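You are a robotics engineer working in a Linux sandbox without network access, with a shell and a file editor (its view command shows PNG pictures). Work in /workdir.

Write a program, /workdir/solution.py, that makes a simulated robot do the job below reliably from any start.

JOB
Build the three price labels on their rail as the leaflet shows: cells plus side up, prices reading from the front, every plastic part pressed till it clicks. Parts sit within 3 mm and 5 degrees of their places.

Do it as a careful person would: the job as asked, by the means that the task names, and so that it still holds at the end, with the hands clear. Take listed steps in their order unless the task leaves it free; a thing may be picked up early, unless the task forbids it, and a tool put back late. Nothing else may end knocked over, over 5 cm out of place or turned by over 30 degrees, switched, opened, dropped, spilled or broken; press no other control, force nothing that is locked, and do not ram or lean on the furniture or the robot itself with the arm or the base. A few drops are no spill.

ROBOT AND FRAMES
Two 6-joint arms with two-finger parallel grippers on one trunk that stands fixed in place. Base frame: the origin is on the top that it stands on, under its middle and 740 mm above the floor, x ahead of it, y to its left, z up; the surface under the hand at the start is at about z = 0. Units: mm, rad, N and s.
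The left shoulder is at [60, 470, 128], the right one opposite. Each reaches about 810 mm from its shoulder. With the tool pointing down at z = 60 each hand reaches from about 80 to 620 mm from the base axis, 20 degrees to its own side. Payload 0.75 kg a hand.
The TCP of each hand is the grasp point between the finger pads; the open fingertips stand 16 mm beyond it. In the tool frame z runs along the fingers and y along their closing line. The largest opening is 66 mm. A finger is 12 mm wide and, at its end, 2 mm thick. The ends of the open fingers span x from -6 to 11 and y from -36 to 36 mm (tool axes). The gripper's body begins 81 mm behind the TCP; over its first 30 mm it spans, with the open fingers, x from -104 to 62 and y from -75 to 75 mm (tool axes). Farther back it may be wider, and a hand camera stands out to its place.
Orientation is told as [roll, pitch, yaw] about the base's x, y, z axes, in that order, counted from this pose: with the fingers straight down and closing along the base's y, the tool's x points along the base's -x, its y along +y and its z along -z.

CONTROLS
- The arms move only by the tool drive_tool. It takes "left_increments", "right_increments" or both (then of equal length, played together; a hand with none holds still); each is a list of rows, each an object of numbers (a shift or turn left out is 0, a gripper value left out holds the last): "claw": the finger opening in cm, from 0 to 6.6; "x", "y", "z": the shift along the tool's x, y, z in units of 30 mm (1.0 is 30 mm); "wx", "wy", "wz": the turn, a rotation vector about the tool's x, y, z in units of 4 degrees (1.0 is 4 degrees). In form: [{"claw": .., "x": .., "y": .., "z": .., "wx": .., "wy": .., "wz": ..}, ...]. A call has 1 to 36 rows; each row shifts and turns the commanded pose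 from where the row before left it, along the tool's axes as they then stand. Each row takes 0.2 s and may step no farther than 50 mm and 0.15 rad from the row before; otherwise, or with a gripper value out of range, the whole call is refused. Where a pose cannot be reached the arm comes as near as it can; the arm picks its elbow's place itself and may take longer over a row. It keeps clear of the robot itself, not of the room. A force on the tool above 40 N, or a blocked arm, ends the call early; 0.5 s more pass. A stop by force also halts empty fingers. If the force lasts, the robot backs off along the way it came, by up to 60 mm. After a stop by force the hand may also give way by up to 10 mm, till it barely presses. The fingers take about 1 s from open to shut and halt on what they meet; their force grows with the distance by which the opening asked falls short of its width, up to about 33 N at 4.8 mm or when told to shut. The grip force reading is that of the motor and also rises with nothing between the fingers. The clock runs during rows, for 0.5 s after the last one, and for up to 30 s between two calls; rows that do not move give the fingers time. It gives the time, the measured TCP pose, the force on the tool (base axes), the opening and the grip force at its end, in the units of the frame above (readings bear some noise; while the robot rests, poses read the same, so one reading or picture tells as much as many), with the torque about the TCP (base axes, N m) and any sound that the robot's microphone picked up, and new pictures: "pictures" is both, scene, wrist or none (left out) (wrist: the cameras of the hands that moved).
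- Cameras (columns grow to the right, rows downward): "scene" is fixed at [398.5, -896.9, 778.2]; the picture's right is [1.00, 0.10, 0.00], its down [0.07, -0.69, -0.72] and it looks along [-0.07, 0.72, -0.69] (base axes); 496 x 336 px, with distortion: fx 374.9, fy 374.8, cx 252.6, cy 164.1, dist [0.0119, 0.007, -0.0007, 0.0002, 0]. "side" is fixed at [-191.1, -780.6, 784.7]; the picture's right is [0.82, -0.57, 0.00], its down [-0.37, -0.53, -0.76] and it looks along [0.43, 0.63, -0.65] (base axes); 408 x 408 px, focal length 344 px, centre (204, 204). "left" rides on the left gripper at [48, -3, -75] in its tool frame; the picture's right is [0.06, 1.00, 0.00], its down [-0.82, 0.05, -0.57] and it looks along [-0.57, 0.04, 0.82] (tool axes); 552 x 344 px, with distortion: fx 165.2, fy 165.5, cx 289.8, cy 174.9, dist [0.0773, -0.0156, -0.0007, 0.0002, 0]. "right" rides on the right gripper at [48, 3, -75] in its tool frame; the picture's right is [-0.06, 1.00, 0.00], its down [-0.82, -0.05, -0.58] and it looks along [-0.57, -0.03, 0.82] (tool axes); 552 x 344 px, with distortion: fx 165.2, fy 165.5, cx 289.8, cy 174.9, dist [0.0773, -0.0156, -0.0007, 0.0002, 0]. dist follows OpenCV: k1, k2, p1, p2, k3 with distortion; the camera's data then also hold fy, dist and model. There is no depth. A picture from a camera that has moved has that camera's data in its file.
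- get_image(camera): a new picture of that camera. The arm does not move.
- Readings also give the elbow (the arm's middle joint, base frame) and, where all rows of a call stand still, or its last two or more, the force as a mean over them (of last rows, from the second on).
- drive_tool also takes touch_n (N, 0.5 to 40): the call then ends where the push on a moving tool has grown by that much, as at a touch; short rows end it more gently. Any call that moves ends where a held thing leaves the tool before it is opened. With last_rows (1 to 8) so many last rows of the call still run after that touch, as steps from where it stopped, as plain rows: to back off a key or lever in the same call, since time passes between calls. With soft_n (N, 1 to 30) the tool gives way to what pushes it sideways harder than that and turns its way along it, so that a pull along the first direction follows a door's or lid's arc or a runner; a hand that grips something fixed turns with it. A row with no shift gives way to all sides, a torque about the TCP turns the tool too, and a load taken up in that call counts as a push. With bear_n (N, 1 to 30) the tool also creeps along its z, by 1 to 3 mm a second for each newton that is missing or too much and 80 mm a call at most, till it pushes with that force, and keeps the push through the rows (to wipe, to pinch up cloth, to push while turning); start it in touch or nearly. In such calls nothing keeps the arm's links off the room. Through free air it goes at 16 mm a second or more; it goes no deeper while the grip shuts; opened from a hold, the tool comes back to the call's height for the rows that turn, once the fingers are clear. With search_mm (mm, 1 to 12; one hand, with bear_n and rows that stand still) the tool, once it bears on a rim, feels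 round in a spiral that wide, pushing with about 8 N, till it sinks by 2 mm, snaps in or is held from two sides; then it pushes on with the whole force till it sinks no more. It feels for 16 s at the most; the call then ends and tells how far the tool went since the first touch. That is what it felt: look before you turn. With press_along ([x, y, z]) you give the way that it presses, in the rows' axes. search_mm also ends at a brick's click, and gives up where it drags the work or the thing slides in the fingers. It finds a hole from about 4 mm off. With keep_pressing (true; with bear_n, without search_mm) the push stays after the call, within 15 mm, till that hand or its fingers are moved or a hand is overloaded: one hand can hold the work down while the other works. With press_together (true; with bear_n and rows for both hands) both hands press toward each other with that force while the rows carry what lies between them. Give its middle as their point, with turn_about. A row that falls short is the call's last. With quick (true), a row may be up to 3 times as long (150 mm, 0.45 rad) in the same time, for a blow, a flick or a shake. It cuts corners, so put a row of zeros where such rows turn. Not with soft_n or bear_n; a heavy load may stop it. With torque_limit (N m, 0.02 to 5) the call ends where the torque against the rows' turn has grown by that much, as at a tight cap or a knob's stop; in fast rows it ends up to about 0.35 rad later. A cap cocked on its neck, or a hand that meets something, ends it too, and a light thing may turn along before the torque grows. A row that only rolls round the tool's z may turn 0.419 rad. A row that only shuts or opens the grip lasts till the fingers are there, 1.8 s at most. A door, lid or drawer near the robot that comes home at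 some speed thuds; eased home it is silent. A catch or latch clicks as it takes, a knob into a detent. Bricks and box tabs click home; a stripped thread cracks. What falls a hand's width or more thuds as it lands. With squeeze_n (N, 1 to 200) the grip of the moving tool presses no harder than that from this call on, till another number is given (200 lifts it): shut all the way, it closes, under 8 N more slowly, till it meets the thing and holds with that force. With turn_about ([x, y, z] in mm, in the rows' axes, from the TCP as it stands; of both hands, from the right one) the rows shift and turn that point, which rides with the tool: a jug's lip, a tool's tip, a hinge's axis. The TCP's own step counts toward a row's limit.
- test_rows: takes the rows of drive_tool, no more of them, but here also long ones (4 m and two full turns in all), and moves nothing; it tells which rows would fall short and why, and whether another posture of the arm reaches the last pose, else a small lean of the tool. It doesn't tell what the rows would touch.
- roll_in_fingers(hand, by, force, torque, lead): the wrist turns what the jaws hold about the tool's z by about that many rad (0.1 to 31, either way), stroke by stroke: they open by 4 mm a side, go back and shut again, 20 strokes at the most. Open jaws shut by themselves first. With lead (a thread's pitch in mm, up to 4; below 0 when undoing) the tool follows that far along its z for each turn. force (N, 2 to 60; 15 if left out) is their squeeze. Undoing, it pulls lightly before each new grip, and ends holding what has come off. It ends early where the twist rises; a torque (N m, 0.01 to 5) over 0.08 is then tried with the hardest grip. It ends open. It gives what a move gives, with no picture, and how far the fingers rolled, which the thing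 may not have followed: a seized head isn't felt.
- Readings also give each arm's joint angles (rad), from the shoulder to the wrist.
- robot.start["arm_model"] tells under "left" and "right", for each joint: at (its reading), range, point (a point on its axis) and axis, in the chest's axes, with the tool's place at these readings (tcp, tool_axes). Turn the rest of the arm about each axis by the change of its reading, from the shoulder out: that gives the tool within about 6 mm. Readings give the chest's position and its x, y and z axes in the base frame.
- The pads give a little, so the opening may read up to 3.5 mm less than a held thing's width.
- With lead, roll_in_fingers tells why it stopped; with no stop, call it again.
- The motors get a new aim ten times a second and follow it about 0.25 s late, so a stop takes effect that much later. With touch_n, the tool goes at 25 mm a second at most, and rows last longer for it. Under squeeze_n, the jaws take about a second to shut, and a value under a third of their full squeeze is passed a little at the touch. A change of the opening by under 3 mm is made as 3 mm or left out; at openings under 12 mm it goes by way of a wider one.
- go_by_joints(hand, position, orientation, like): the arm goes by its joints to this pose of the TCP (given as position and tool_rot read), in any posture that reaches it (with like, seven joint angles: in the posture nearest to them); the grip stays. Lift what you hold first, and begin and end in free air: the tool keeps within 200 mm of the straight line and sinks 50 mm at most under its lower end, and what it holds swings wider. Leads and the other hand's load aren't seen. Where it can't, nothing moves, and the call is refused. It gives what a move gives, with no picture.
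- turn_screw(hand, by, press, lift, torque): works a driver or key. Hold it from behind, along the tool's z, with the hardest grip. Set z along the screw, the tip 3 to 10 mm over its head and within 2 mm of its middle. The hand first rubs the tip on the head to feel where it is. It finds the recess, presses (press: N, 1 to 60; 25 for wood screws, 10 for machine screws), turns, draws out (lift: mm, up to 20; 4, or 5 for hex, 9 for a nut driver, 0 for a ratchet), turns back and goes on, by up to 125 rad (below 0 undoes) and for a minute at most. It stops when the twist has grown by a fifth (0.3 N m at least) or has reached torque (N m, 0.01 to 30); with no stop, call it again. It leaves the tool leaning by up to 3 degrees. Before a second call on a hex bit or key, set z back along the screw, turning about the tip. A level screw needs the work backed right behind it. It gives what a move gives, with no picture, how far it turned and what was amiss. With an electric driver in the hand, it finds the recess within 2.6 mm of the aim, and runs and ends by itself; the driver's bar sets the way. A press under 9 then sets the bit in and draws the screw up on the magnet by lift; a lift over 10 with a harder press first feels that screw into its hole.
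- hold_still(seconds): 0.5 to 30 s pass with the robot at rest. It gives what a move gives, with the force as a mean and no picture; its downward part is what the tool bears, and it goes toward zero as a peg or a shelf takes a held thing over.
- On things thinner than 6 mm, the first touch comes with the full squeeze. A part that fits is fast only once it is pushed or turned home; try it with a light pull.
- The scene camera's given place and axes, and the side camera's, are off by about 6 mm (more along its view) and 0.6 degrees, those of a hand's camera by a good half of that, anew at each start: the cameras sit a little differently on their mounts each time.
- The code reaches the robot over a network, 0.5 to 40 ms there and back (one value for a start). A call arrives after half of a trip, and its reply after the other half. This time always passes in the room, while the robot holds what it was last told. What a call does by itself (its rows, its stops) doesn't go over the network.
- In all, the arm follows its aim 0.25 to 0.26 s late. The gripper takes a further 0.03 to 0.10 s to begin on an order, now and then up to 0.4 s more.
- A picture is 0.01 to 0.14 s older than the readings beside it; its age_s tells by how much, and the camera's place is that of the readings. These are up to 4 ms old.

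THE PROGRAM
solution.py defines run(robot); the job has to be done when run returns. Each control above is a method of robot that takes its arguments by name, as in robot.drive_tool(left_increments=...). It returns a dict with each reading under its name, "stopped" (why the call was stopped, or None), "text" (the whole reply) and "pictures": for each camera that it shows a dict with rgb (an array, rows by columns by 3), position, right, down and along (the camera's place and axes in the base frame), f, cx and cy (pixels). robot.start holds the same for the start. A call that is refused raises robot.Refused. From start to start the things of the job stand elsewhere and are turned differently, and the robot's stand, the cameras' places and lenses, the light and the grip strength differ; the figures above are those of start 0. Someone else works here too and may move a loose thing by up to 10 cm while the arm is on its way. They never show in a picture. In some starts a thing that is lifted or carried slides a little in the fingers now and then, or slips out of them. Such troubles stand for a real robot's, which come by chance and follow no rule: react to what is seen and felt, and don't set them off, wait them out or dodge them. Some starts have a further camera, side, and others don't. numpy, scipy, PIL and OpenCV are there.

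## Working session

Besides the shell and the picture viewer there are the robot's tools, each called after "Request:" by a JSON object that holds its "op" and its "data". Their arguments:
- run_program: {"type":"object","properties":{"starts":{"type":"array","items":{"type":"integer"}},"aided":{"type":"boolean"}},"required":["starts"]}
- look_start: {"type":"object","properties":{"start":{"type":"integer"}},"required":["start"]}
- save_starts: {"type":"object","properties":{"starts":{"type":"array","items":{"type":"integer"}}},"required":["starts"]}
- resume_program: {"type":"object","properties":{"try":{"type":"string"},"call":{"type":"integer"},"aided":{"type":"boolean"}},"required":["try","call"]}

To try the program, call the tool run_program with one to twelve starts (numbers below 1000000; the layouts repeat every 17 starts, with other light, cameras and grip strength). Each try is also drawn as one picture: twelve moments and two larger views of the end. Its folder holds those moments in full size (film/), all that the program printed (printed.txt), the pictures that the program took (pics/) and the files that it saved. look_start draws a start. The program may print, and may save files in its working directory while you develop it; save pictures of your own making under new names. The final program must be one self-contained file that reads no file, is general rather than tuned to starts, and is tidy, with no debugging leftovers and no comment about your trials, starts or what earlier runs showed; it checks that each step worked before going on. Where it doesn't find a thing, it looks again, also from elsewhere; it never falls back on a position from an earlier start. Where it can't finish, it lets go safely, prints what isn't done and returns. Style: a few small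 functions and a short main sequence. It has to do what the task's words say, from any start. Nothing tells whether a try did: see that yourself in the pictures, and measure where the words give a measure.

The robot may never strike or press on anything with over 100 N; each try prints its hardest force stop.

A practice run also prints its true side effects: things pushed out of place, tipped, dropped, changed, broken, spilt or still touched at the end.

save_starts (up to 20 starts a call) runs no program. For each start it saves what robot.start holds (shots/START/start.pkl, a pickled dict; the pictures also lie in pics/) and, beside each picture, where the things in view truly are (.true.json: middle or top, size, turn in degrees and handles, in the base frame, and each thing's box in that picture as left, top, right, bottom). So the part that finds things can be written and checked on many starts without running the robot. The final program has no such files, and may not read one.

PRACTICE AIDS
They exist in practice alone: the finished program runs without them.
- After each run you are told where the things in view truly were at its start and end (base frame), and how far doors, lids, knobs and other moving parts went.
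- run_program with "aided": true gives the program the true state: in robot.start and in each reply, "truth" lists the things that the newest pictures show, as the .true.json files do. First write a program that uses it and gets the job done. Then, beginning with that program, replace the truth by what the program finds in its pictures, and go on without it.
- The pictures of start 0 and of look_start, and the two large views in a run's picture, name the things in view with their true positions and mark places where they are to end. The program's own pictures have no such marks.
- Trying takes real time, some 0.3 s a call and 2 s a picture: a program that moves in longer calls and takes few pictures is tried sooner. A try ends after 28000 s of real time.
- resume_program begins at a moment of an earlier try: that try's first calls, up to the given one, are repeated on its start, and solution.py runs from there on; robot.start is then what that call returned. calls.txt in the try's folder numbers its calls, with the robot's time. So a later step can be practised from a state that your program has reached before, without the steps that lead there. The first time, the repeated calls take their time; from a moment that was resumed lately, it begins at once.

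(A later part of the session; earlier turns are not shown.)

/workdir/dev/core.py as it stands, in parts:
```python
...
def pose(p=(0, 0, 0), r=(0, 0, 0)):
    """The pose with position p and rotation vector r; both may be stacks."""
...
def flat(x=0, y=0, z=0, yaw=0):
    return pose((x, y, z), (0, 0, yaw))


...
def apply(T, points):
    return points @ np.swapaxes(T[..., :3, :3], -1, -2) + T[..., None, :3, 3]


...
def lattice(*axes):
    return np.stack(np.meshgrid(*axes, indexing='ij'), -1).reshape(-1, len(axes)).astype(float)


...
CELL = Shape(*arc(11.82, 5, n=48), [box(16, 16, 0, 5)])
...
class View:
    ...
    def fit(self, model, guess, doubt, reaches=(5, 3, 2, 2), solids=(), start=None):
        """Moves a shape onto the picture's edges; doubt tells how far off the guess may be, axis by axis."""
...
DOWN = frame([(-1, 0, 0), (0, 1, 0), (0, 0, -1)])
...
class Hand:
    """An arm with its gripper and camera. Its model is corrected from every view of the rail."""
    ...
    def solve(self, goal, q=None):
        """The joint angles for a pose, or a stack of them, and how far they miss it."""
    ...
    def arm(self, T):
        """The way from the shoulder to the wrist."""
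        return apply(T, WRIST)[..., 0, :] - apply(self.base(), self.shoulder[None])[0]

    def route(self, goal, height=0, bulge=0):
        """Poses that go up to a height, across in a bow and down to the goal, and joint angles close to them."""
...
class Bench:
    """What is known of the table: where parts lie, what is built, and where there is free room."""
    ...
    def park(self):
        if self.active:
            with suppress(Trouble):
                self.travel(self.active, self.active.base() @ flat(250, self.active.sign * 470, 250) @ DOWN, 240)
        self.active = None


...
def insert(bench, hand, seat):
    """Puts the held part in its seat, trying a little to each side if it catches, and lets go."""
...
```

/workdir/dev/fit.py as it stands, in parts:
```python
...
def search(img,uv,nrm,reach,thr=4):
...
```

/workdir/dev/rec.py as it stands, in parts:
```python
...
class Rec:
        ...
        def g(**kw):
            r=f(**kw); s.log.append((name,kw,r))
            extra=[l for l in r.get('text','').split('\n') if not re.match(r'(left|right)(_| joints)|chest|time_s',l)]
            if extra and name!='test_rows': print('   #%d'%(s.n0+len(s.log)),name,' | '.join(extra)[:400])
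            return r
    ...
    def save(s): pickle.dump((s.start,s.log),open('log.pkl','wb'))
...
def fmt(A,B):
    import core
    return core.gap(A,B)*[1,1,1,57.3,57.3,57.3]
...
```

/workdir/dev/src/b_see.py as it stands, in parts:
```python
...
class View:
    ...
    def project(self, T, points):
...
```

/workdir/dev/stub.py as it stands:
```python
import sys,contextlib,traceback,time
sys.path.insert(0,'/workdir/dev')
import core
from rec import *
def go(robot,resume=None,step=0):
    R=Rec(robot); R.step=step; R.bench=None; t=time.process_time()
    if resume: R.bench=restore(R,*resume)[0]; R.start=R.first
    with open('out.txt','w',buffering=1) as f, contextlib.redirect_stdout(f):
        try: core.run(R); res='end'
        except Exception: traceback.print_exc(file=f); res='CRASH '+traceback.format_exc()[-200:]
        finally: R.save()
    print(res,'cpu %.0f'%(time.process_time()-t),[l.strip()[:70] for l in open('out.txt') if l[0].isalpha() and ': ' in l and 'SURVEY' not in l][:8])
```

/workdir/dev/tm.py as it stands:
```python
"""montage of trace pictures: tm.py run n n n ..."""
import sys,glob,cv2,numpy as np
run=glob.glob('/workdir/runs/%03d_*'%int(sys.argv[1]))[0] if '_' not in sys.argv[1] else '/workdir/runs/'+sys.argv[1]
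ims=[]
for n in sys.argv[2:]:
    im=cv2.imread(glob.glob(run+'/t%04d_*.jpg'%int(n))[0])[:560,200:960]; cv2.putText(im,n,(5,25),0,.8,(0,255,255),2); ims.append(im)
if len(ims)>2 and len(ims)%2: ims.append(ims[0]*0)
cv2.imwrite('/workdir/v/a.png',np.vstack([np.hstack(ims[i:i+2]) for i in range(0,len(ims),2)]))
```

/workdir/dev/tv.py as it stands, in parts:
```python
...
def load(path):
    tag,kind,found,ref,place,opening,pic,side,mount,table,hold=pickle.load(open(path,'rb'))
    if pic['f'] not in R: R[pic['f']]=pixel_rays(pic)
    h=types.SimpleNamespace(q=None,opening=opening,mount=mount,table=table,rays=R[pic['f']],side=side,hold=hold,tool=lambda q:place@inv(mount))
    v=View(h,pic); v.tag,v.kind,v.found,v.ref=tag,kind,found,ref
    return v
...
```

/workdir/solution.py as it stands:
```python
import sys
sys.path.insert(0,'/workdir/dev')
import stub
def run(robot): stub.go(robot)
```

View /workdir/v/a.png

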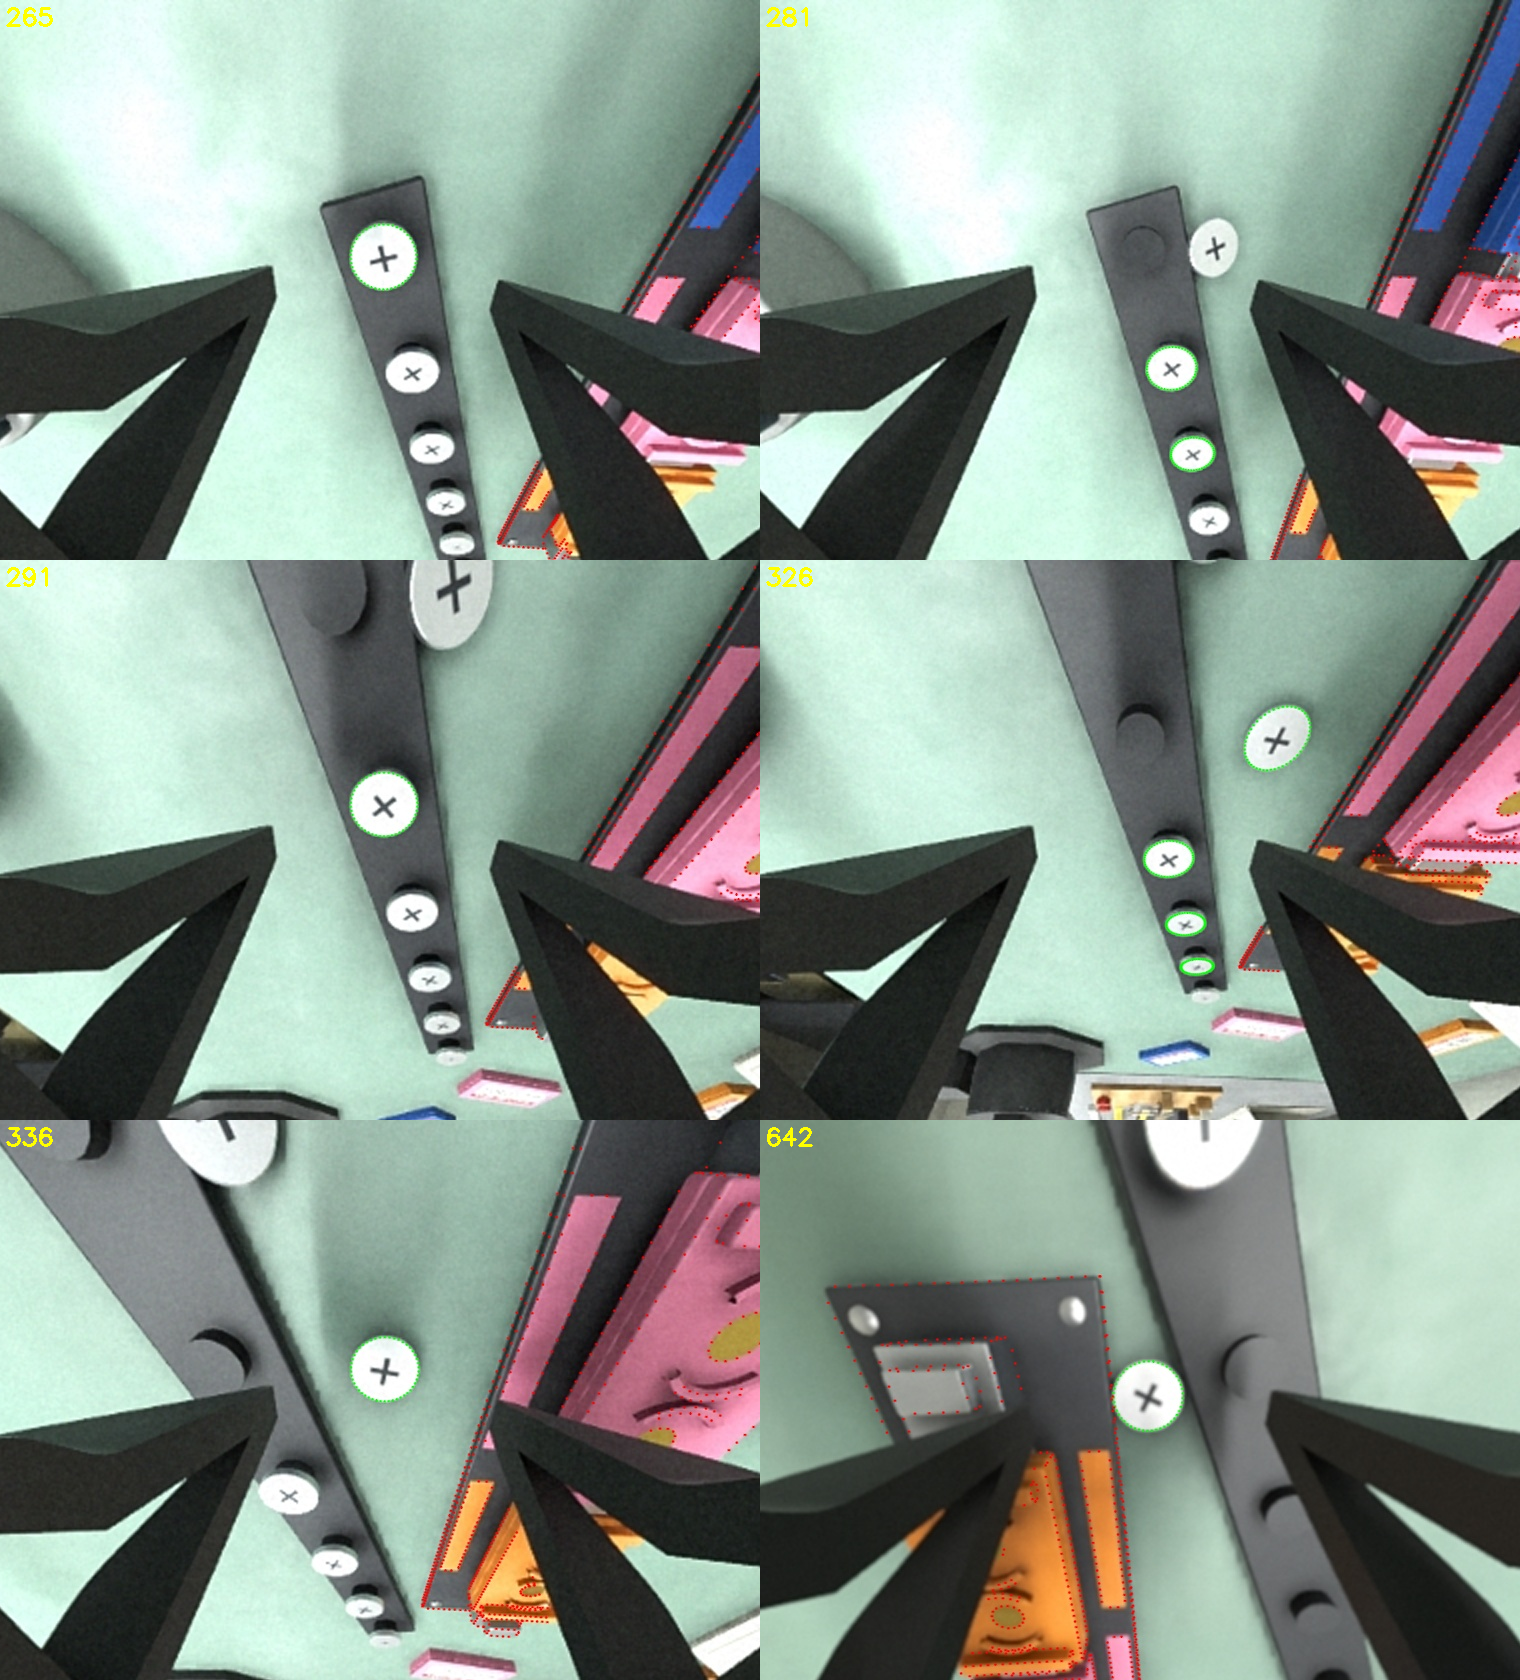

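```bash
cd /workdir; cat > /tmp/a.py <<'E'
import sys,glob,pickle,numpy as np,re
np.set_printoptions(precision=1,suppress=True,linewidth=200)
for d in sorted(glob.glob('/workdir/runs/030*')):
    rows=[]; other=[]
    fs=sorted(glob.glob(d+'/t*.pkl')); tr=[(int(f[-8:-4]),pickle.load(open(f,'rb'))) for f in fs]
    for (n,a),(m,b) in zip(tr,tr[1:]):
        if a[0]==b[0]=='sight' and m==n+2 and b[2] and a[2]:
            z=[min(t[2],key=lambda T:np.linalg.norm(T[:2,3]-t[3][:2,3]))[2,3] for t in (a,b)]
            (rows if b[1]=='cell' else other).append('%s%.1f/%.1f'%(b[7][0],*z))
    print(d[-7:],' '.join(rows[:10])); print('      ',' '.join(other[:12]))
E
python /tmp/a.py; python - <<'E'
import pickle
st,log=pickle.load(open('/workdir/runs/030_start27/log.pkl','rb'))
for i in list(range(265,270))+list(range(291,296))+list(range(309,315))+list(range(614,620)):
    n,kw,r=log[i]; s='left' if i<500 else 'right'
    if n=='drive_tool': print(i+1,len(kw[s+'_increments']),r[s+'_position'],r[s+'_grip_width'],r[s+'_gripper_force'],r[s+'_force'],r.get('heard'))
E
```

```text
start19 r16.3/16.5 r16.0/16.5 r16.0/16.6 r15.7/15.8 r15.5/15.7 r15.4/15.6
       l-0.3/0.2 r1.8/1.9 r-1.3/-0.8 r-2.3/-1.8 r-1.6/-1.4 r0.6/0.8 r-0.5/-1.8 r-0.8/-2.2
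start20 l16.4/16.6 r16.3/16.8 r16.3/16.6 r16.3/16.7 r16.4/16.4 r16.1/16.5
       l-0.4/-1.0 l1.5/1.1 l-0.6/-0.0 r2.2/2.8 r-2.3/-2.5 r-0.3/0.3 r-1.0/-0.9 l-1.0/-2.2 r-0.8/-1.6
start22 l16.5/16.9 l16.3/16.9 l16.3/17.1 r16.4/17.0 r16.3/17.0 r15.8/16.3
       l-1.3/-1.1 l0.1/0.4 l-1.0/-0.7 r-0.5/0.1 r-2.0/-1.5 r-0.6/-0.2 r-2.0/-1.4 l-0.1/-1.4 r1.1/0.5
start23 l16.9/17.4 l17.3/17.6 l17.2/17.7 r16.8/17.2 r16.6/16.8 r16.6/17.2
       l-0.4/0.3 l-2.8/-2.6 l-1.5/-1.1 r-1.8/-1.9 r-1.9/-2.3 l-0.8/-0.3 r2.1/2.2 l0.4/0.6 l-1.8/-1.9 l1.6/0.8 r0.8/3.0
start24 r16.5/17.4 r16.3/16.9 r16.2/16.9 r16.2/16.6 r16.2/16.9 r15.9/16.5
       l-3.3/-3.7 l-1.0/-0.9 l-1.5/-1.4 r-2.2/-2.1 r-1.8/-1.6 r-1.7/-1.6
start25 
       
start26 l16.8/17.7 r17.3/18.1 r17.0/17.9 r16.6/17.3 r16.6/17.6 r16.4/17.3
       l-3.2/-2.1 l-0.8/-0.2 r-1.4/-0.7 r-1.2/-0.6 r-1.0/-0.5 r-1.1/-0.5 l0.2/-0.5 r-0.9/-2.1
start27 l17.8/18.3 l17.7/17.6 l16.5/17.4 l1.0/0.4 l-0.3/-0.6 l-0.5/-0.7 l0.5/0.2 l17.3/17.4 r16.9/17.5 r16.4/16.8
       l0.7/1.6 l-0.9/-0.2 l-0.8/-0.7
start28 r16.6/17.5 r16.8/17.6 r16.7/17.3 r16.9/17.6 r16.8/17.4 r16.2/16.9
       l-2.3/-1.6 r1.6/1.8 l1.6/2.1 r-1.5/-1.5 r-2.4/-2.3 r-0.6/-1.0 r-0.5/-0.5 r-1.8/-3.0 r-0.3/-1.4
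start29 l16.8/16.5 l16.9/17.0 r16.8/17.4 r17.6/18.0 r24.1/21.5 r17.5/17.9 r13.7/12.0 r12.8/10.6
       r-1.2/-0.3 l-0.7/-0.3 l-2.7/-2.2 r-1.2/-1.1
start30 l18.3/18.6 l18.1/19.4 l18.0/19.1 r16.9/17.6 r16.6/17.3 r16.3/16.8
       l-2.3/-2.5 l-0.8/-0.2 l-1.0/-1.3 r-3.0/-2.2 r-1.0/-0.8 r-2.5/-1.3 l1.7/3.7 r-2.7/-3.7
start31 l16.2/15.9 l16.2/15.8 l16.4/16.3 r16.8/16.6 r17.0/16.8 r16.4/16.5
       l-3.4/-2.8 l-2.0/-1.7 l-2.0/-2.1 r-0.9/-0.5
266 6 [171.3, 30.3, 35.8] 66.0 0.1 [1.3, -0.9, -0.1] None
267 2 [169.9, 30.2, 35.8] 66.0 0.0 [-0.5, 2.2, -0.6] None
268 7 [169.7, 29.1, 35.8] 22.9 33.0 [0.7, -2.4, -0.4] None
269 8 [170.5, 29.3, 46.8] 0.0 25.6 [0.4, -1.7, 0.6] None
292 6 [186.9, -18.2, 39.0] 66.0 0.0 [0.4, -1.1, 0.0] None
293 4 [186.5, -20.2, 37.1] 66.0 0.1 [-0.9, -1.0, -0.2] None
294 7 [187.1, -20.9, 38.7] 0.0 24.4 [-0.9, 0.8, 1.5] None
295 8 [187.8, -21.6, 76.1] 0.0 24.7 [1.5, -6.1, 0.7] None
296 1 [187.8, -21.4, 75.7] 0.0 24.3 [1.6, -6.3, -0.1] None
310 6 [190.3, -29.7, 35.6] 66.0 0.1 [-1.8, 4.4, 0.3] None
311 2 [188.7, -28.7, 35.8] 66.0 0.1 [-1.7, 5.5, -1.4] None
312 2 [189.6, -29.7, 36.0] 66.0 0.0 [0.9, 0.7, -0.5] None
313 7 [191.5, -31.9, 41.0] 4.7 32.7 [-0.6, 1.9, 2.0] None
314 8 [191.9, -32.5, 50.6] 0.0 25.1 [0.0, 0.8, -0.3] None
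615 6 [243.0, -181.4, 35.6] 66.0 0.0 [-0.8, -1.3, -0.7] None
616 2 [243.3, -180.8, 35.7] 66.0 0.1 [1.1, -0.5, -0.6] None
617 2 [241.5, -180.1, 35.8] 66.0 0.1 [-0.6, 0.2, -0.9] None
618 2 [242.5, -180.8, 35.7] 66.0 0.2 [-1.4, -0.8, -0.6] None
619 7 [242.6, -180.7, 35.9] 22.9 33.2 [0.3, 0.7, 0.1] None
620 7 [242.5, -179.7, 51.9] 0.0 24.0 [-0.5, 0.0, 0.2] None
```

```bash
cd /workdir; cat > /tmp/a.py <<'E'
import sys,glob,pickle,numpy as np,re
sys.path.insert(0,'/workdir/dev')
np.set_printoptions(precision=2,suppress=True,linewidth=200)
num=lambda s:[float(x) for x in re.search(r'\[([^\]]*)\]',s).group(1).split()]
out=[]
for d in sorted(glob.glob('/workdir/runs/030*')):
    L=open(d+'/out.txt').read().split('  plan ')
    per={}
    for b in L[1:]:
        if not b.startswith('cell') or 'pressed' not in b: continue
        ls=b.split('\n'); n=[int(re.search(r'#(\d+)',l).group(1)) for l in ls if ' sight ' in l][-1]
        t=pickle.load(open(d+'/t%04d.pkl'%n,'rb')); z=t[2][0][2,3]
        if z<10: continue
        h=[int(re.search(r'#(\d+)',l).group(1)) for l in ls if ' hold ' in l][-1]
        hold=pickle.load(open(d+'/t%04d.pkl'%h,'rb'))[10]
        p=[num(l) for l in ls if 'pressed' in l]; lo=[float(l.split()[1]) for l in ls if 'lowered' in l]
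        per.setdefault(t[7][0],[]).append((z-16,hold[2,3],p[-1][2],len(p),len(lo)))
    for k,v in per.items(): print(d[-7:],k,len(v),np.mean(v,0),np.std(v,0)[:3]); out+=v
out=np.array(out); print(np.polyfit(out[:,0],out[:,2],1),np.corrcoef(out[:,0],out[:,2])[0,1])
E
python /tmp/a.py
```

```text
start19 r 6 [0.12 1.82 0.38 1.   1.  ] [0.41 0.72 0.16]
start20 l 1 [0.64 0.97 1.09 1.   1.  ] [0. 0. 0.]
start20 r 5 [0.6  1.42 0.61 1.   1.  ] [0.15 0.8  0.3 ]
start22 l 3 [0.94 1.31 0.58 1.   1.  ] [0.1  0.11 0.1 ]
start22 r 3 [0.74 1.7  0.62 1.   1.  ] [0.34 0.72 0.28]
start23 l 3 [1.6  1.05 1.35 1.   1.  ] [0.13 0.63 0.22]
start23 r 3 [1.07 1.32 0.85 1.33 1.  ] [0.2  0.47 0.05]
start24 r 6 [0.89 1.26 0.54 1.   1.33] [0.27 0.4  0.45]
start26 l 1 [1.73 1.75 0.81 1.   2.  ] [0. 0. 0.]
start26 r 5 [1.64 1.44 0.76 1.   1.  ] [0.3  0.48 0.38]
start27 l 1 [1.43 1.1  1.25 1.   1.  ] [0. 0. 0.]
start27 r 1 [1.51 1.06 1.73 3.   1.  ] [0. 0. 0.]
start28 r 6 [1.4  1.28 0.8  1.   1.  ] [0.24 0.56 0.22]
start29 l 2 [0.75 1.57 1.27 1.   1.  ] [0.23 0.45 0.32]
start29 r 2 [1.67 1.45 0.98 1.   1.  ] [0.23 0.   0.27]
start30 l 3 [3.05 1.69 1.66 1.67 1.  ] [0.32 0.28 0.63]
start30 r 3 [1.21 1.43 0.67 1.   1.  ] [0.32 0.47 0.29]
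start31 l 3 [-0.    1.5   0.64  1.    1.  ] [0.25 0.57 0.36]
start31 r 3 [0.62 2.13 0.32 1.   1.  ] [0.1  0.28 0.27]
[0.35 0.41] 0.5379457498589101
```

```bash
cd /workdir; cat > /tmp/a.py <<'E'
import sys,glob,pickle,numpy as np,re
num=lambda s:np.array([float(x) for x in re.search(r'\[([^\]]*)\]',s).group(1).split()])
for d in sorted(glob.glob('/workdir/runs/029*')+glob.glob('/workdir/runs/030*')):
    if d[-7:] in('start27','_start3'): continue
    L=open(d+'/out.txt').read().split('  plan ')
    for b in L[1:]:
        ls=b.split('\n'); hs=[l for l in ls if ' hold ' in l]; what=ls[0][:22]
        for k,l in enumerate(hs):
            v=num(l)
            if np.linalg.norm(v[:3])>(2.2 if k==0 else 1.3) or (not what.startswith('cell') and np.abs(v[3:]).max()>2.5): print(d[-7:],what,k,re.sub(' +',' ',l.split('rail')[0]))
        for l in ls:
            if ' sight ' in l and '[' in l.split('rail')[0] and np.linalg.norm(num(l)[:2])>9 and not what.startswith('cell'): print(d[-7:],what,re.sub(' +',' ',l.split('rail')[0]))
E
python /tmp/a.py; grep -n -B4 -A7 "something is in" runs/030_start23/out.txt | sed 's/ rail \[.*\]/ rail/; s/  */ /g' | cut -c1-170
```

```text
_start1 orange back right [0.  0  #251 hold r 1 [ 0.11 -3.73 3.65 1.14 0.09 -0.11] 0.89/221 w49.1 no
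_start1 end cap left [0. 0.] s 0  #716 hold l 1 [-0.04 -2.85 -0.05 15.56 -0.04 -0.08] 0.67/37 w0.0 
_start4 orange back left [ 0.  1  #178 hold l 1 [ 0.24 -0.83 -10.24 -3.13 0.04 -0.2 ] 0.59/164 w48.9 no
_start4 orange back left [ 0.  2  #184 hold l 1 [-0.31 0.34 3.14 3.15 0.03 0.26] 0.91/252 w48.9 no
_start4 blue display left [3.1 0  #580 hold l 1 [-0.05 1.15 1.99 1.15 -0.2 0.13] 1.00/190 w49.1 
_start4 end cap right [0.   0. 1  #791 hold r 1 [ 0.04 -0.06 0.03 -3.41 0.04 -0.01] 0.88/53 w29.2 
start20 orange back right [ 0. 0  #260 hold r 1 [ 0.01 0.26 2.19 -0.15 -0.12 0.11] 0.91/251 w49.1 no
start20 blue display right [0. 0  #614 hold r 1 [-0.09 -9.37 1.7 -0.1 -0.17 0.25] 0.92/154 w49.1 
start20 orange display right [ 0  #709 hold r 1 [-0.25 -8.66 0.2 0.54 -0.14 -0.05] 0.98/187 w49.1 no
start20 end cap right [3.14 0.  #796 sight r 1 [-2.92 -9.11 -1.19 0.73 -0.06 0.88] 0.65/51 w65.9 no
start22 pink back left [0. 0.] 1  #155 hold l 1 [ 0.08 -0.05 -6.21 -0.41 -0.05 0.14] 0.96/242 w48.8 
start22 end cap right [0.   0. 1  #806 hold r 1 [-0.02 3.66 0.01 10.65 -0.03 0.05] 0.93/54 w29.2 
start22 end cap right [0.   0. 2  #811 hold r 1 [ 0.01 0.09 -0.23 4.32 0. 0.04] 0.92/54 w29.2 
start23 pink back left [3.14 0  #136 sight l 1 [10.1 -5.14 -2.11 0.16 0.11 0.5 ] 0.46/139 w66.0 no
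start23 blue display right [3. 0  #568 hold r 1 [-0.4 -8.34 0.96 1.2 -0.37 0.15] 0.98/166 w49.2 no
start23 end cap left [0.  0.3] 0  #966 hold l 1 [-0.19 -0.39 -2.34 -3.21 -0.09 -0. ] 1.00/60 w29.2 no
start24 pink back left [3.14 0 0  #158 hold l 1 [ 0.02 0.07 -2.51 -0.05 -0.15 -0.07] 0.97/256 w49.0 no
start26 end cap left [0. 0.] s 0  #729 hold l 1 [-0.05 -0. -0.08 -3.18 0.02 -0.07] 0.95/52 w29.2 no
start28 pink back right [ 3.14 1  #168 hold r 1 [ 0.02 0.01 -1.38 0.49 0.01 -0.18] 0.84/232 w49.2 
start28 orange display right [ 1  #718 hold r 1 [-0.05 -0.05 -5.39 -0.29 -0.01 0.11] 0.95/163 w48.8 
start29 cell right [0. 0.] sea 2  #537 hold r 1 [-0.16 17.12 0.02 -7.44 -0.03 0. ] 0.77/37 w23.0 
start29 cell right [0. 0.] sea 3  #562 hold r 1 [-0.01 2.26 0.03 -0.64 -0.01 0. ] 0.58/28 w23.0 
start29 cell right [0. 0.] sea 4  #571 hold r 1 [ -0.03 10.72 0.47 -13.64 -0.01 0. ] 0.77/37 w23.0 
start29 cell right [0.   0.15] 0  #640 hold r 1 [ 0.16 -9.34 -0.56 -16.72 0.07 -0.01] 0.53/18 w0.0 
start30 cell left [3.14 0.  ]  0  #340 hold l 1 [ 0.21 3.38 0.02 -1.77 0.01 0. ] 0.85/28 w23.0 
start30 end cap right [0. 0.]  0  #903 hold r 1 [ 0.2 -0.69 -0.07 -2.67 0.05 -0.02] 0.98/52 w29.1 no
99- #561 sight r 1 [-0.81 -0.33 -1.74 -0.01 -0.04 0.47] 0.85/154 w66.0 norail 0.59/37
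100- #563 sight r 1 [ 0.11 -0.31 -0.14 -0.1 0.01 0.14] 0.79/144 w66.0 norail 0.96/24
101- #568 hold r 1 [-0.4 -8.34 0.96 1.2 -0.37 0.15] 0.98/166 w49.2 norail 0.77/30
102- #572 hold r 1 [-0.15 0. -0.16 -0.69 0.11 0.21] 0.92/155 w49.2 rail 0.86/566
103:blue display: something is in the way
104- plan blue display right [3.14 0. ] [-160. 25.] 6.8
105- #614 sight r 1 [ 1.2 -4.29 -0.15 -0.11 0.02 0.22] 1.00/201 w66.0 rail 0.75/166
106- untracked [-3.3 0.52 0.07 0.22 0.02 -0.53] 0.15196078431372548 False
107- #616 sight r 0 0.15/31 w66.0 norail 0.58/35
108-blue display: it is not as it was last seen
109-SURVEY {'blue display': [[-8.0, -381.0, -0.0]], 'pink display': [[-102.0, -461.0, -1.0]], 'orange display': [[112.0, -11.0, 0.0]], 'end cap': [[-255.0, -121.0, 0.0], 
110-CHECKPOINT survey2 678
```

```bash
cd /workdir; grep -v CHECKP runs/030_start29/out.txt | grep -n "" | sed -n '/#52[0-9] sight/,/#66[0-9] sight/p' | sed 's/ rail \[.*\]/ rail/; s/  */ /g' | cut -c1-150 | head -32; python dev/tm.py 030_start29 $(ls runs/030_start29 | grep -o 't05[2-6][0-9]_hold' | cut -c2-5 | head -4); python - <<'E'
import cv2; im=cv2.imread('/workdir/v/a.png'); cv2.imwrite('/workdir/v/a.png',cv2.resize(im,None,fx=.7,fy=.7,interpolation=cv2.INTER_AREA))
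E
```

```text
70: #524 sight r 1 [-1.05 0.6 1.02 -0.02 -0. 0. ] 1.00/48 w65.9 rail 0.82/648
71: #526 sight r 1 [-0.12 -0.32 0.35 0. 0. 0. ] 1.00/48 w65.9 rail 0.84/568
72: #530 hold r 1 [0.09 1.36 0.04 2. 0.02 0. ] 0.77/24 w23.0 rail 0.87/468
73: #534 hold r 1 [ 0.1 -0.05 0.02 1.69 0.01 -0. ] 0.90/28 w23.0 rail 0.86/767
74: #537 hold r 1 [-0.16 17.12 0.02 -7.44 -0.03 0. ] 0.77/37 w23.0 rail 0.85/715
75: lowered 8.1 [ 0.08 2.8 9.82 8.81 0.22 -0.1 ] [2.0, 4.1, 16.2]
76: #562 hold r 1 [-0.01 2.26 0.03 -0.64 -0.01 0. ] 0.58/28 w23.0 rail 0.82/679
77: #571 hold r 1 [ -0.03 10.72 0.47 -13.64 -0.01 0. ] 0.77/37 w23.0 rail 0.77/627
78:cell: something is in the way
79: plan cell right [ 0. -0.15] seat 1.3
80: untracked [ 1.77 -3.6 -0.2 0.03 0. -0. ] 0.4583333333333333 False
81: #615 sight r 2 [ 1.5 -24.8 -3.72 0. 0. 0. ] 0.46/22 w65.9 rail 0.81/630
82:cell: it is not as it was last seen
83: plan cell right [0. 0.15] seat 1.0
84: #623 sight r 1 [ 0.51 5.76 -1.35 0. 0. 0. ] 1.00/48 w65.9 rail 0.83/661
85: #625 sight r 1 [-0.08 0.7 -2.62 0. 0. 0. ] 1.00/48 w65.9 rail 0.84/542
86: #640 hold r 1 [ 0.16 -9.34 -0.56 -16.72 0.07 -0.01] 0.53/18 w0.0 rail 0.84/564
87:cell: it is not held well
88: plan cell right [0. 0.] seat 2.3
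89: untracked [-2.15 4.63 0.55 -0.02 -0.03 -0. ] 0.4375 True
90: #651 sight r 1 [-2.92 0.07 17.54 0. 0. 0. ] 0.44/21 w65.5 rail 0.81/572
91: #653 sight r 1 [ 0.02 -0.2 0.36 0. 0. 0. ] 1.00/48 w65.5 rail 0.80/472
92: #657 hold r 1 [ 0.11 -0.83 0.01 1.38 0.04 -0. ] 0.77/23 w23.0 rail 0.84/488
93: #661 hold r 1 [ 0.03 -0.14 0.01 1.33 0.01 0. ] 0.87/26 w23.0 rail 0.85/749
94: #673 hold r 1 [ 0.08 0.12 0. 0.04 0.03 -0. ] 0.60/18 w23.0 rail 0.86/720
95: lowered 1.6 [ 0.43 1.83 3.6 9.06 0.36 -0.18] [-2.6, -3.7, 10.0]
96: pressed [ 0.14 -1.73 1.25 7.51 0.26 0.03] [0.1, 3.3, 10.7]
97: #698 seat r 1 [-0.01 -0.58 -0.01 0.02 0.08 0. ] 1.00/48 w65.4 rail 0.87/934
98: plan cell right [0. 0.] seat 0.3
99: untracked [-0.05 -0.14 -1.3 -0.09 0.01 0. ] 0.7083333333333334 True
100: #706 sight r 0 0.71/34 w65.4 rail 0.82/725
101:cell: it is not as it was last seen
```

View /workdir/v/a.png

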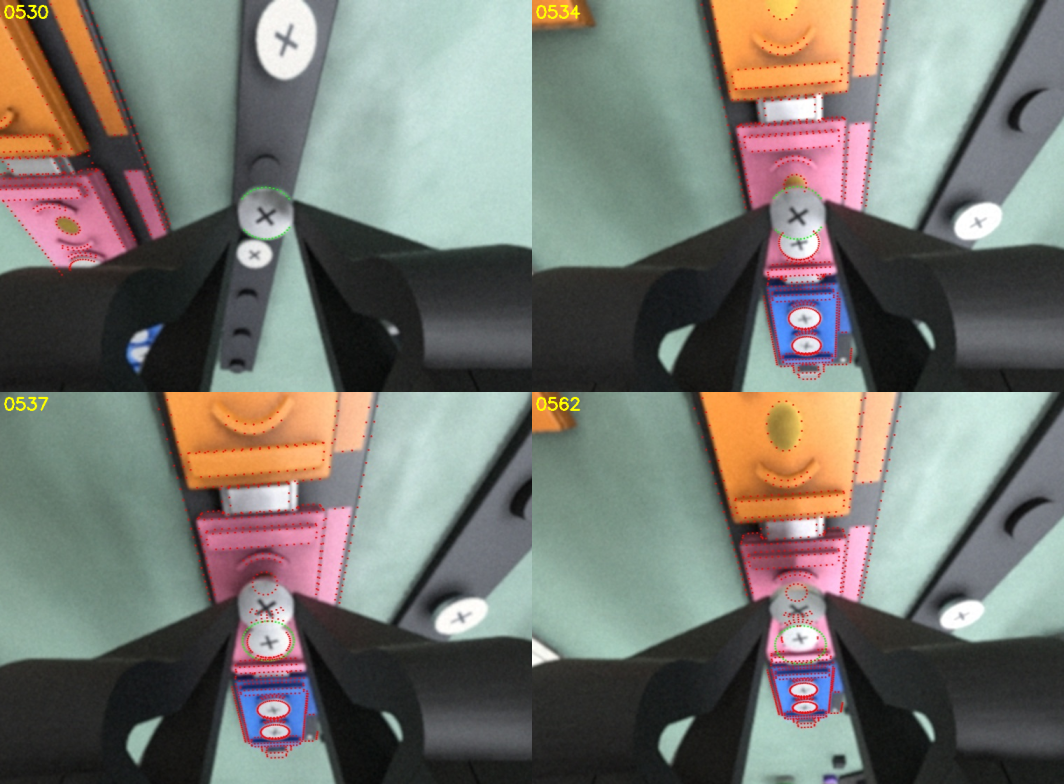

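```bash
cd /workdir
cat > dev/probe_keep.py <<'E'
import sys,re,pickle
sys.path.insert(0,'/workdir/dev')
from core import *
def run(robot):
    b=Bench(robot)
    for b.active in b.hands: b.park()
    out=[]
    for hand,centre,az,r0 in ((b.hands[1],np.array([60,-470,0]),0.0,290),(b.hands[1],np.array([60,-470,0]),0.9,290),(b.hands[1],np.array([60,-470,0]),-0.8,290),(b.hands[1],np.zeros(3),-0.9,220)):
        u=np.array([np.cos(az),np.sin(az),0])
        for yaw,lean,z in product(np.arange(12)*np.pi/6+0.1,(-.45,0,.45),(3,30,70)):
            T=flat(*(centre+u*r0)[:2],z,az+yaw)@DOWN@pose(r=(0,lean,0))
            poses,q=hand.route(T,120); path,miss=hand.solve(poses,q)
            if miss.max()>2: continue
            rows=hand.rows(path[1::2]); d=T[:3,:3].T@(-u*(r0-40))/30
            t=robot.test_rows(right_increments=rows+[dict(x=d[0],y=d[1],z=d[2])])['text']
            out.append((centre,az,r0,yaw,lean,z,T,t))
    pickle.dump(out,open('keep.pkl','wb')); print(len(out),out[0][-1],out[50][-1])
E
cp dev/probe_keep.py solution.py
cat > /tmp/a.py <<'E'
import sys,types; sys.path.insert(0,'/workdir/dev')
from tv import *
st,log=pickle.load(open('/workdir/runs/030_start25/log.pkl','rb'))
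h=Hand(types.SimpleNamespace(start=st),'left')
poses,q=h.route(flat(250,470,250)@DOWN,240); path,miss=h.solve(poses,q); print(miss,path[:6],norm(h.arm(poses),axis=1)[:6])
E
python /tmp/a.py
```

```text
[  0.   161.84 175.85 190.31   0.     0.     0.     0.     0.     0.     0.     0.     0.     0.     0.     0.     0.     0.     0.     0.     0.     0.     0.     0.     0.     0.     0.     0.
   0.     0.  ] [[ 1.13  0.89  0.19 -0.    2.09  1.12]
 [ 1.13  1.22  0.03 -0.    2.2   1.12]
 [ 1.13  1.22  0.03 -0.    2.2   1.12]
 [ 1.13  1.22  0.03 -0.    2.2   1.12]
 [ 1.08  0.54  0.68 -0.    1.94  1.07]
 [ 1.03  0.54  0.68 -0.    1.94  1.02]] [605.91 588.   588.   588.   588.   588.  ]
```

Request:
{"op": "run_program", "data": {"starts": [0]}}

```text
start 0: the program ran to its end; ended at 15 s after 438 calls; force stops 0; side effects: none; picture: runs/031_start0/film.png
truly, at the start (base frame, mm): coin cell middle [250.0, 18.0, 19.0], turned -94.0 degrees; coin cell middle [247.0, -38.0, 19.0], turned -69.0 degrees; coin cell middle [243.0, -94.0, 19.0], turned -69.0 degrees; coin cell middle [240.0, -150.0, 19.0], turned -44.0 degrees; coin cell middle [236.0, -206.0, 19.0], turned -44.0 degrees; coin cell middle [233.0, -262.0, 19.0], turned -19.0 degrees; blue label back middle [129.0, 102.0, 9.0], turned -127.0 degrees; blue price display middle [547.0, -460.0, 6.0], turned -169.0 degrees; pink label back middle [452.0, 68.0, 9.0], turned 15.0 degrees; pink price display middle [462.0, -181.0, 6.0], turned -144.0 degrees; orange label back middle [259.0, 148.0, 9.0], turned 112.0 degrees; orange price display middle [293.0, -373.0, 6.0], turned 179.0 degrees; black end cap middle [433.0, 222.0, 9.0], turned 145.0 degrees; black end cap middle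 [438.0, -302.0, 9.0], turned -175.0 degrees; cell holder middle [241.0, -122.0, 8.0], turned -94.0 degrees; price rail leaflet middle [630.0, -122.0, 133.0], turned -90.0 degrees
truly, at the end (base frame, mm): coin cell middle [250.0, 18.0, 19.0], turned -94.0 degrees; coin cell middle [247.0, -38.0, 19.0], turned -69.0 degrees; coin cell middle [243.0, -94.0, 19.0], turned -69.0 degrees; coin cell middle [240.0, -150.0, 19.0], turned -44.0 degrees; coin cell middle [236.0, -206.0, 19.0], turned -44.0 degrees; coin cell middle [233.0, -262.0, 19.0], turned -19.0 degrees; blue label back middle [129.0, 102.0, 9.0], turned -127.0 degrees; blue price display middle [547.0, -460.0, 6.0], turned -169.0 degrees; pink label back middle [452.0, 68.0, 9.0], turned 15.0 degrees; pink price display middle [462.0, -181.0, 6.0], turned -144.0 degrees; orange label back middle [259.0, 148.0, 9.0], turned 112.0 degrees; orange price display middle [293.0, -373.0, 6.0], turned 179.0 degrees; black end cap middle [433.0, 222.0, 9.0], turned 145.0 degrees; black end cap middle [438.0, -302.0, 9.0], turned -175.0 degrees; purple spout cap middle [285.0, 435.0, 7.0], turned -90.0 degrees; yellow spout cap middle [285.0, 525.0, 7.0], turned -90.0 degrees
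432 right hand would fall short: row 16 (row 16: the arm would meet the robot's body; short by 168.0 mm and 0.0 rad; no clear posture reaches the last pose from here) right hand would fall short: row 16 (row 16: the arm would meet the robot's body; short by 99.0 mm and 0.0 rad; no clear posture reaches the last pose from here)
```

```bash
cd /workdir; cat > /tmp/a.py <<'E'
import sys,re; sys.path.insert(0,'/workdir/dev')
from tv import *
out=pickle.load(open('/workdir/runs/031_start0/keep.pkl','rb')); D=[]
for c,az,r0,yaw,lean,z,T,t in out:
    m=re.search(r'fall short: rows? (\d+).*?\(row \d+: ([^;]*); short by ([\d.]+) mm and ([\d.]+)',t)
    if m and m.group(1)=='16' and 'body' in m.group(2): D.append((c[0]>0,az,yaw,lean,z,40+float(m.group(3))))
D=np.array(D); np.save('/tmp/keep.npy',D); print(len(D),len(out))
for own,az in ((1,0),(1,.9),(1,-.8),(0,-.9)):
    print('own' if own else 'pole',az)
    for lean,z in product((-.45,0,.45),(3,30,70)):
        if az in(.9,-.8) and (lean,z)!=(0,30): continue
        row=[D[(D[:,0]==own)&(D[:,1]==az)&(abs(D[:,2]-y)<.01)&(D[:,3]==lean)&(D[:,4]==z),5] for y in np.arange(12)*np.pi/6+.1]
        print('%5.2f %2d'%(lean,z),' '.join('%4.0f'%r[0] if len(r) else '   -' for r in row))
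E
python /tmp/a.py
```

```text
411 432
own 0
-0.45  3  208  196  201  178  158  133    -  142  163  190  199  199
-0.45 30  164  187  188  166  157  133    -  142  160  173  185  184
-0.45 70  129  148  152  155  148  133    -  136  146  152  156  145
 0.00  3  137  165  172  173  177  164  165  169  175  172  174  155
 0.00 30  127  156  166  170  172  158  145  163  170  169  170  147
 0.00 70  121  140  148  152  153  139  125  143  148  152  149  136
 0.45  3  110  135  163  189  204  265  275  236  207  177  156  126
 0.45 30  117  135  159  173  191  248  259  226  189  169  153  131
 0.45 70  118  137  146  156  162  156  193  154  160  155  146  132
own 0.9
 0.00 30  122  143  170  171  178  159  145  154  178  173  172  146
own -0.8
 0.00 30  134  160  177  177  175  146  143  170  180  176  165  135
pole -0.9
-0.45  3  130  119  122  106   88   61   57   71   98  108    -  107
-0.45 30  126  106  103   95   85   67   54   76   91   99    -   95
-0.45 70  109   89   99   76   62    -    -   50   71   79    -   87
 0.00  3   86   85  108  108  108   83  131   94  112  110    -   76
 0.00 30   71   78   96   97   95   71  124   87   98   97    -   67
 0.00 70   61   57   76   81   78   51  114   89   81   81    -    -
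 0.45  3    -   65   93  108  132  143  199  132  124  105   80   55
 0.45 30   53   74   89   99  125  106  194  112  106   95   83   65
 0.45 70    -   50   69   80  101  100  176   98   99   75   60    -
```

```bash
cd /workdir; cat > /tmp/a.py <<'E'
import sys,re; sys.path.insert(0,'/workdir/dev')
from tv import *
from scipy.optimize import brentq
D=np.load('/tmp/keep.npy'); rows={}
for own,az,yaw,lean,z,r in D:
    k=(own,round(yaw,2),lean); rows[k]=max(rows.get(k,0),r)
def clear(p,T):
    cx,hx,hy,d=p[:4]
    P=apply(T,lattice(np.linspace(cx-hx,cx+hx,5),np.linspace(-hy,hy,5),[-d]))
    return norm(P[:,:2],axis=1).min()
def rmin(p,k):
    own,yaw,lean=k; T0=flat(0,0,0,yaw)@DOWN@pose(r=(0,lean,0)); rs=np.arange(300,0,-10.)
    c=np.array([clear(p,flat(r)@T0) for r in rs])-p[4 if own else 5]; i=np.argmax(c<0) or len(c)-1
    return rs[i]+10*np.clip(-c[i]/(c[i-1]-c[i]),0,1)
ks=[k for k in rows if rows[k]<215]
f=lambda p:np.array([(rmin(p,k)-rows[k])*(1 if k[0] else .7) for k in ks])
s=least_squares(f,[-21,83,75,100,70,26],loss='soft_l1',f_scale=6,diff_step=.01); print(s.x,np.std(s.fun))
for own in(1,0):
  for lean in(-.45,0,.45): print(own,lean,' '.join('%4.0f'%(rmin(s.x,k)-rows[k]) for k in sorted(rows) if k[0]==own and k[2]==lean))
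E
python /tmp/a.py
```

```text
[ -2.64  -0.    25.44  76.55 161.34  89.51] 9.516908190120317
1 -0.45  -21   -1  -10    2   -1    3    4   -3   -6   -6   -4
1 0   19    3    1    7    1    8   -0    2    1    6   -1   12
1 0.45    3   -1   -4   -5  -14  -61  -84  -31  -11    2   -3   -1
0 -0.45   -9   10    2   -1   -5   -3    2   -5   -7    5   21
0 0    1   14    3    7    3   17  -38   11    1    4   18
0 0.45    1   -9   -6    4   -2  -11  -73    1    1   -2   -5   -6
```

```bash
cd /workdir
grep -v CHECKP runs/030_start24/out.txt | awk '/plan cell/{n++} n==2' | sed 's/ rail \[.*\]/ rail/; s/  */ /g' | cut -c1-150; grep -h "seat [lr]" runs/030_start*/out.txt | grep '/4[0-9] w' | sed 's/.*seat . 1 \[//; s/\].*//' | python -c "
import sys,numpy as np; a=np.loadtxt(sys.stdin); print(len(a),a.mean(0).round(2),a.std(0).round(2),abs(a).max(0))"; grep -h -A3 "plan cell" runs/030_start*/out.txt >/dev/null; for s in 19 20 22 23 24 26 28 29 30 31; do grep "lowered\|plan" runs/030_start$s/out.txt | awk '/plan/{k=$2$3; n=0} /lowered/{n++; if(n>1) printf "%s:%d ", k, n}'; done; echo
```

```text
 plan cell right [0. 0.] seat 1.9
 #383 sight r 1 [-1.05 -1.51 0.14 0.03 0. -0. ] 1.00/48 w66.0 rail 0.88/517
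 #385 sight r 1 [-0.22 -0.6 0.66 0. 0. 0. ] 1.00/48 w66.0 rail 0.82/305
 #390 hold r 1 [ 0.05 -0.38 0.05 2.74 0. -0. ] 0.87/27 w22.9 rail 0.85/465
 #394 hold r 1 [ 0.11 0.07 0.01 1.29 0.02 -0. ] 0.97/30 w22.9 rail 0.92/483
 #401 hold r 1 [ 0.17 -0.04 -0. -1.76 0.08 0. ] 1.00/32 w22.9 rail 0.88/435
 lowered 3.9 [-1.2 -0.74 5.86 8.78 0.24 -0.26] [-2.7, -4.3, 1.8]
 #416 hold r 1 [ 0.14 0.32 0.01 1.24 0.07 -0. ] 1.00/32 w22.9 rail 0.93/468
 #425 hold r 1 [ 0.06 -0.32 -0. -1.53 0.07 0. ] 1.00/32 w22.9 rail 0.90/443
 lowered 0.1 [-0.71 1.12 2.13 9.17 0.27 -0.07] [-1.4, -2.4, 2.1]
 pressed [-0.6 -0.55 1.45 8.25 -0.15 0.13] [1.6, 3.5, 10.9]
 #449 seat r 1 [-0.31 -0.02 0.06 0.53 0.02 -0. ] 1.00/48 w66.0 rail 0.94/594
61 [-0.1  -0.16  0.03  0.1   0.03  0.  ] [0.19 0.44 0.02 0.28 0.05 0.  ] [0.54 0.79 0.07 0.54 0.15 0.  ]
endcap:2 cellright:2 cellright:2 cellleft:2 
```

```bash
cd /workdir; cat > /tmp/a.py <<'E'
import sys,glob; sys.path.insert(0,'/workdir/dev')
from tv import *
from rec import fmt
ims=[]
for d in sorted(glob.glob('/workdir/runs/030*')):
    r=[]
    for f in sorted(glob.glob(d+'/t*_seat.jpg')):
        f=f.replace('_seat.jpg','.pkl')
        if pickle.load(open(f,'rb'))[1]!='cell': continue
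        v=load(f); fit=v.fit(CELL,v.ref,(1.5,1.5,3,.3,.3,.02),(4,2,2,1.5,1.5)); g=fmt(v.ref,fit.pose)
        r.append('%s%5.1f/%4.1f'%(v.hand.side[0],g[3]*v.hand.hold[0,1]*0+g[3],g[2]))
        if 'start24' in d:
            u,w=v.project(v.ref,np.array([[0,0,5.]]))[0].astype(int); ims.append(cv2.resize(v.pic['rgb'][w-40:w+40,u-40:u+40,::-1],None,fx=4,fy=4,interpolation=cv2.INTER_CUBIC))
    print(d[-7:],' '.join(r))
cv2.imwrite('/workdir/v/a.png',np.hstack(ims[:4]))
E
python /tmp/a.py
```

```text
start19 r  1.6/ 0.3 r  1.9/ 0.3 r  1.5/ 0.2 r  1.5/ 0.0 r  1.9/-0.3 r  1.6/ 0.4
start20 l -1.9/ 0.5 r  1.1/ 0.4 r  1.3/-0.1 r  1.9/-0.1 r  1.0/ 0.1 r  0.7/ 0.2
start22 l -1.5/ 0.5 l -1.3/ 0.3 l -1.2/ 0.0 r  0.8/ 0.5 r  0.9/-0.2 r  0.5/-0.1
start23 l -1.2/ 0.4 l -1.4/ 0.3 l  0.2/ 0.4 r  0.4/-0.1 r -0.2/ 0.0 r  1.0/ 0.1
start24 r  1.4/ 0.4 r  4.1/ 1.0 r  1.4/ 0.2 r  0.4/ 0.4 r  1.2/-0.0 r  1.3/-0.0
start25 
start26 l -0.8/ 0.7 r  2.0/ 1.1 r  1.8/ 0.6 r  1.6/ 0.6 r  1.4/ 0.4 r  0.7/ 1.1
start27 l -0.5/ 0.8 l -0.8/ 0.7 r  0.9/ 0.6
start28 r  1.6/ 0.6 r  0.7/ 0.6 r  1.0/ 0.1 r  0.6/ 0.0 r  0.1/ 0.4 r  0.6/ 0.4
start29 l -1.4/ 0.6 l -1.8/ 0.3 r  0.9/ 0.3 r  0.5/-0.3
start30 l -1.2/ 0.8 l -0.9/ 1.0 l -0.4/-0.0 r  1.8/ 0.5 r  2.4/-0.1 r  1.9/-0.0
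start31 l -0.4/ 0.6 l -1.1/ 0.3 l -1.7/-0.0 r  2.4/-0.2 r  0.8/ 0.3 r  0.9/-0.1
```

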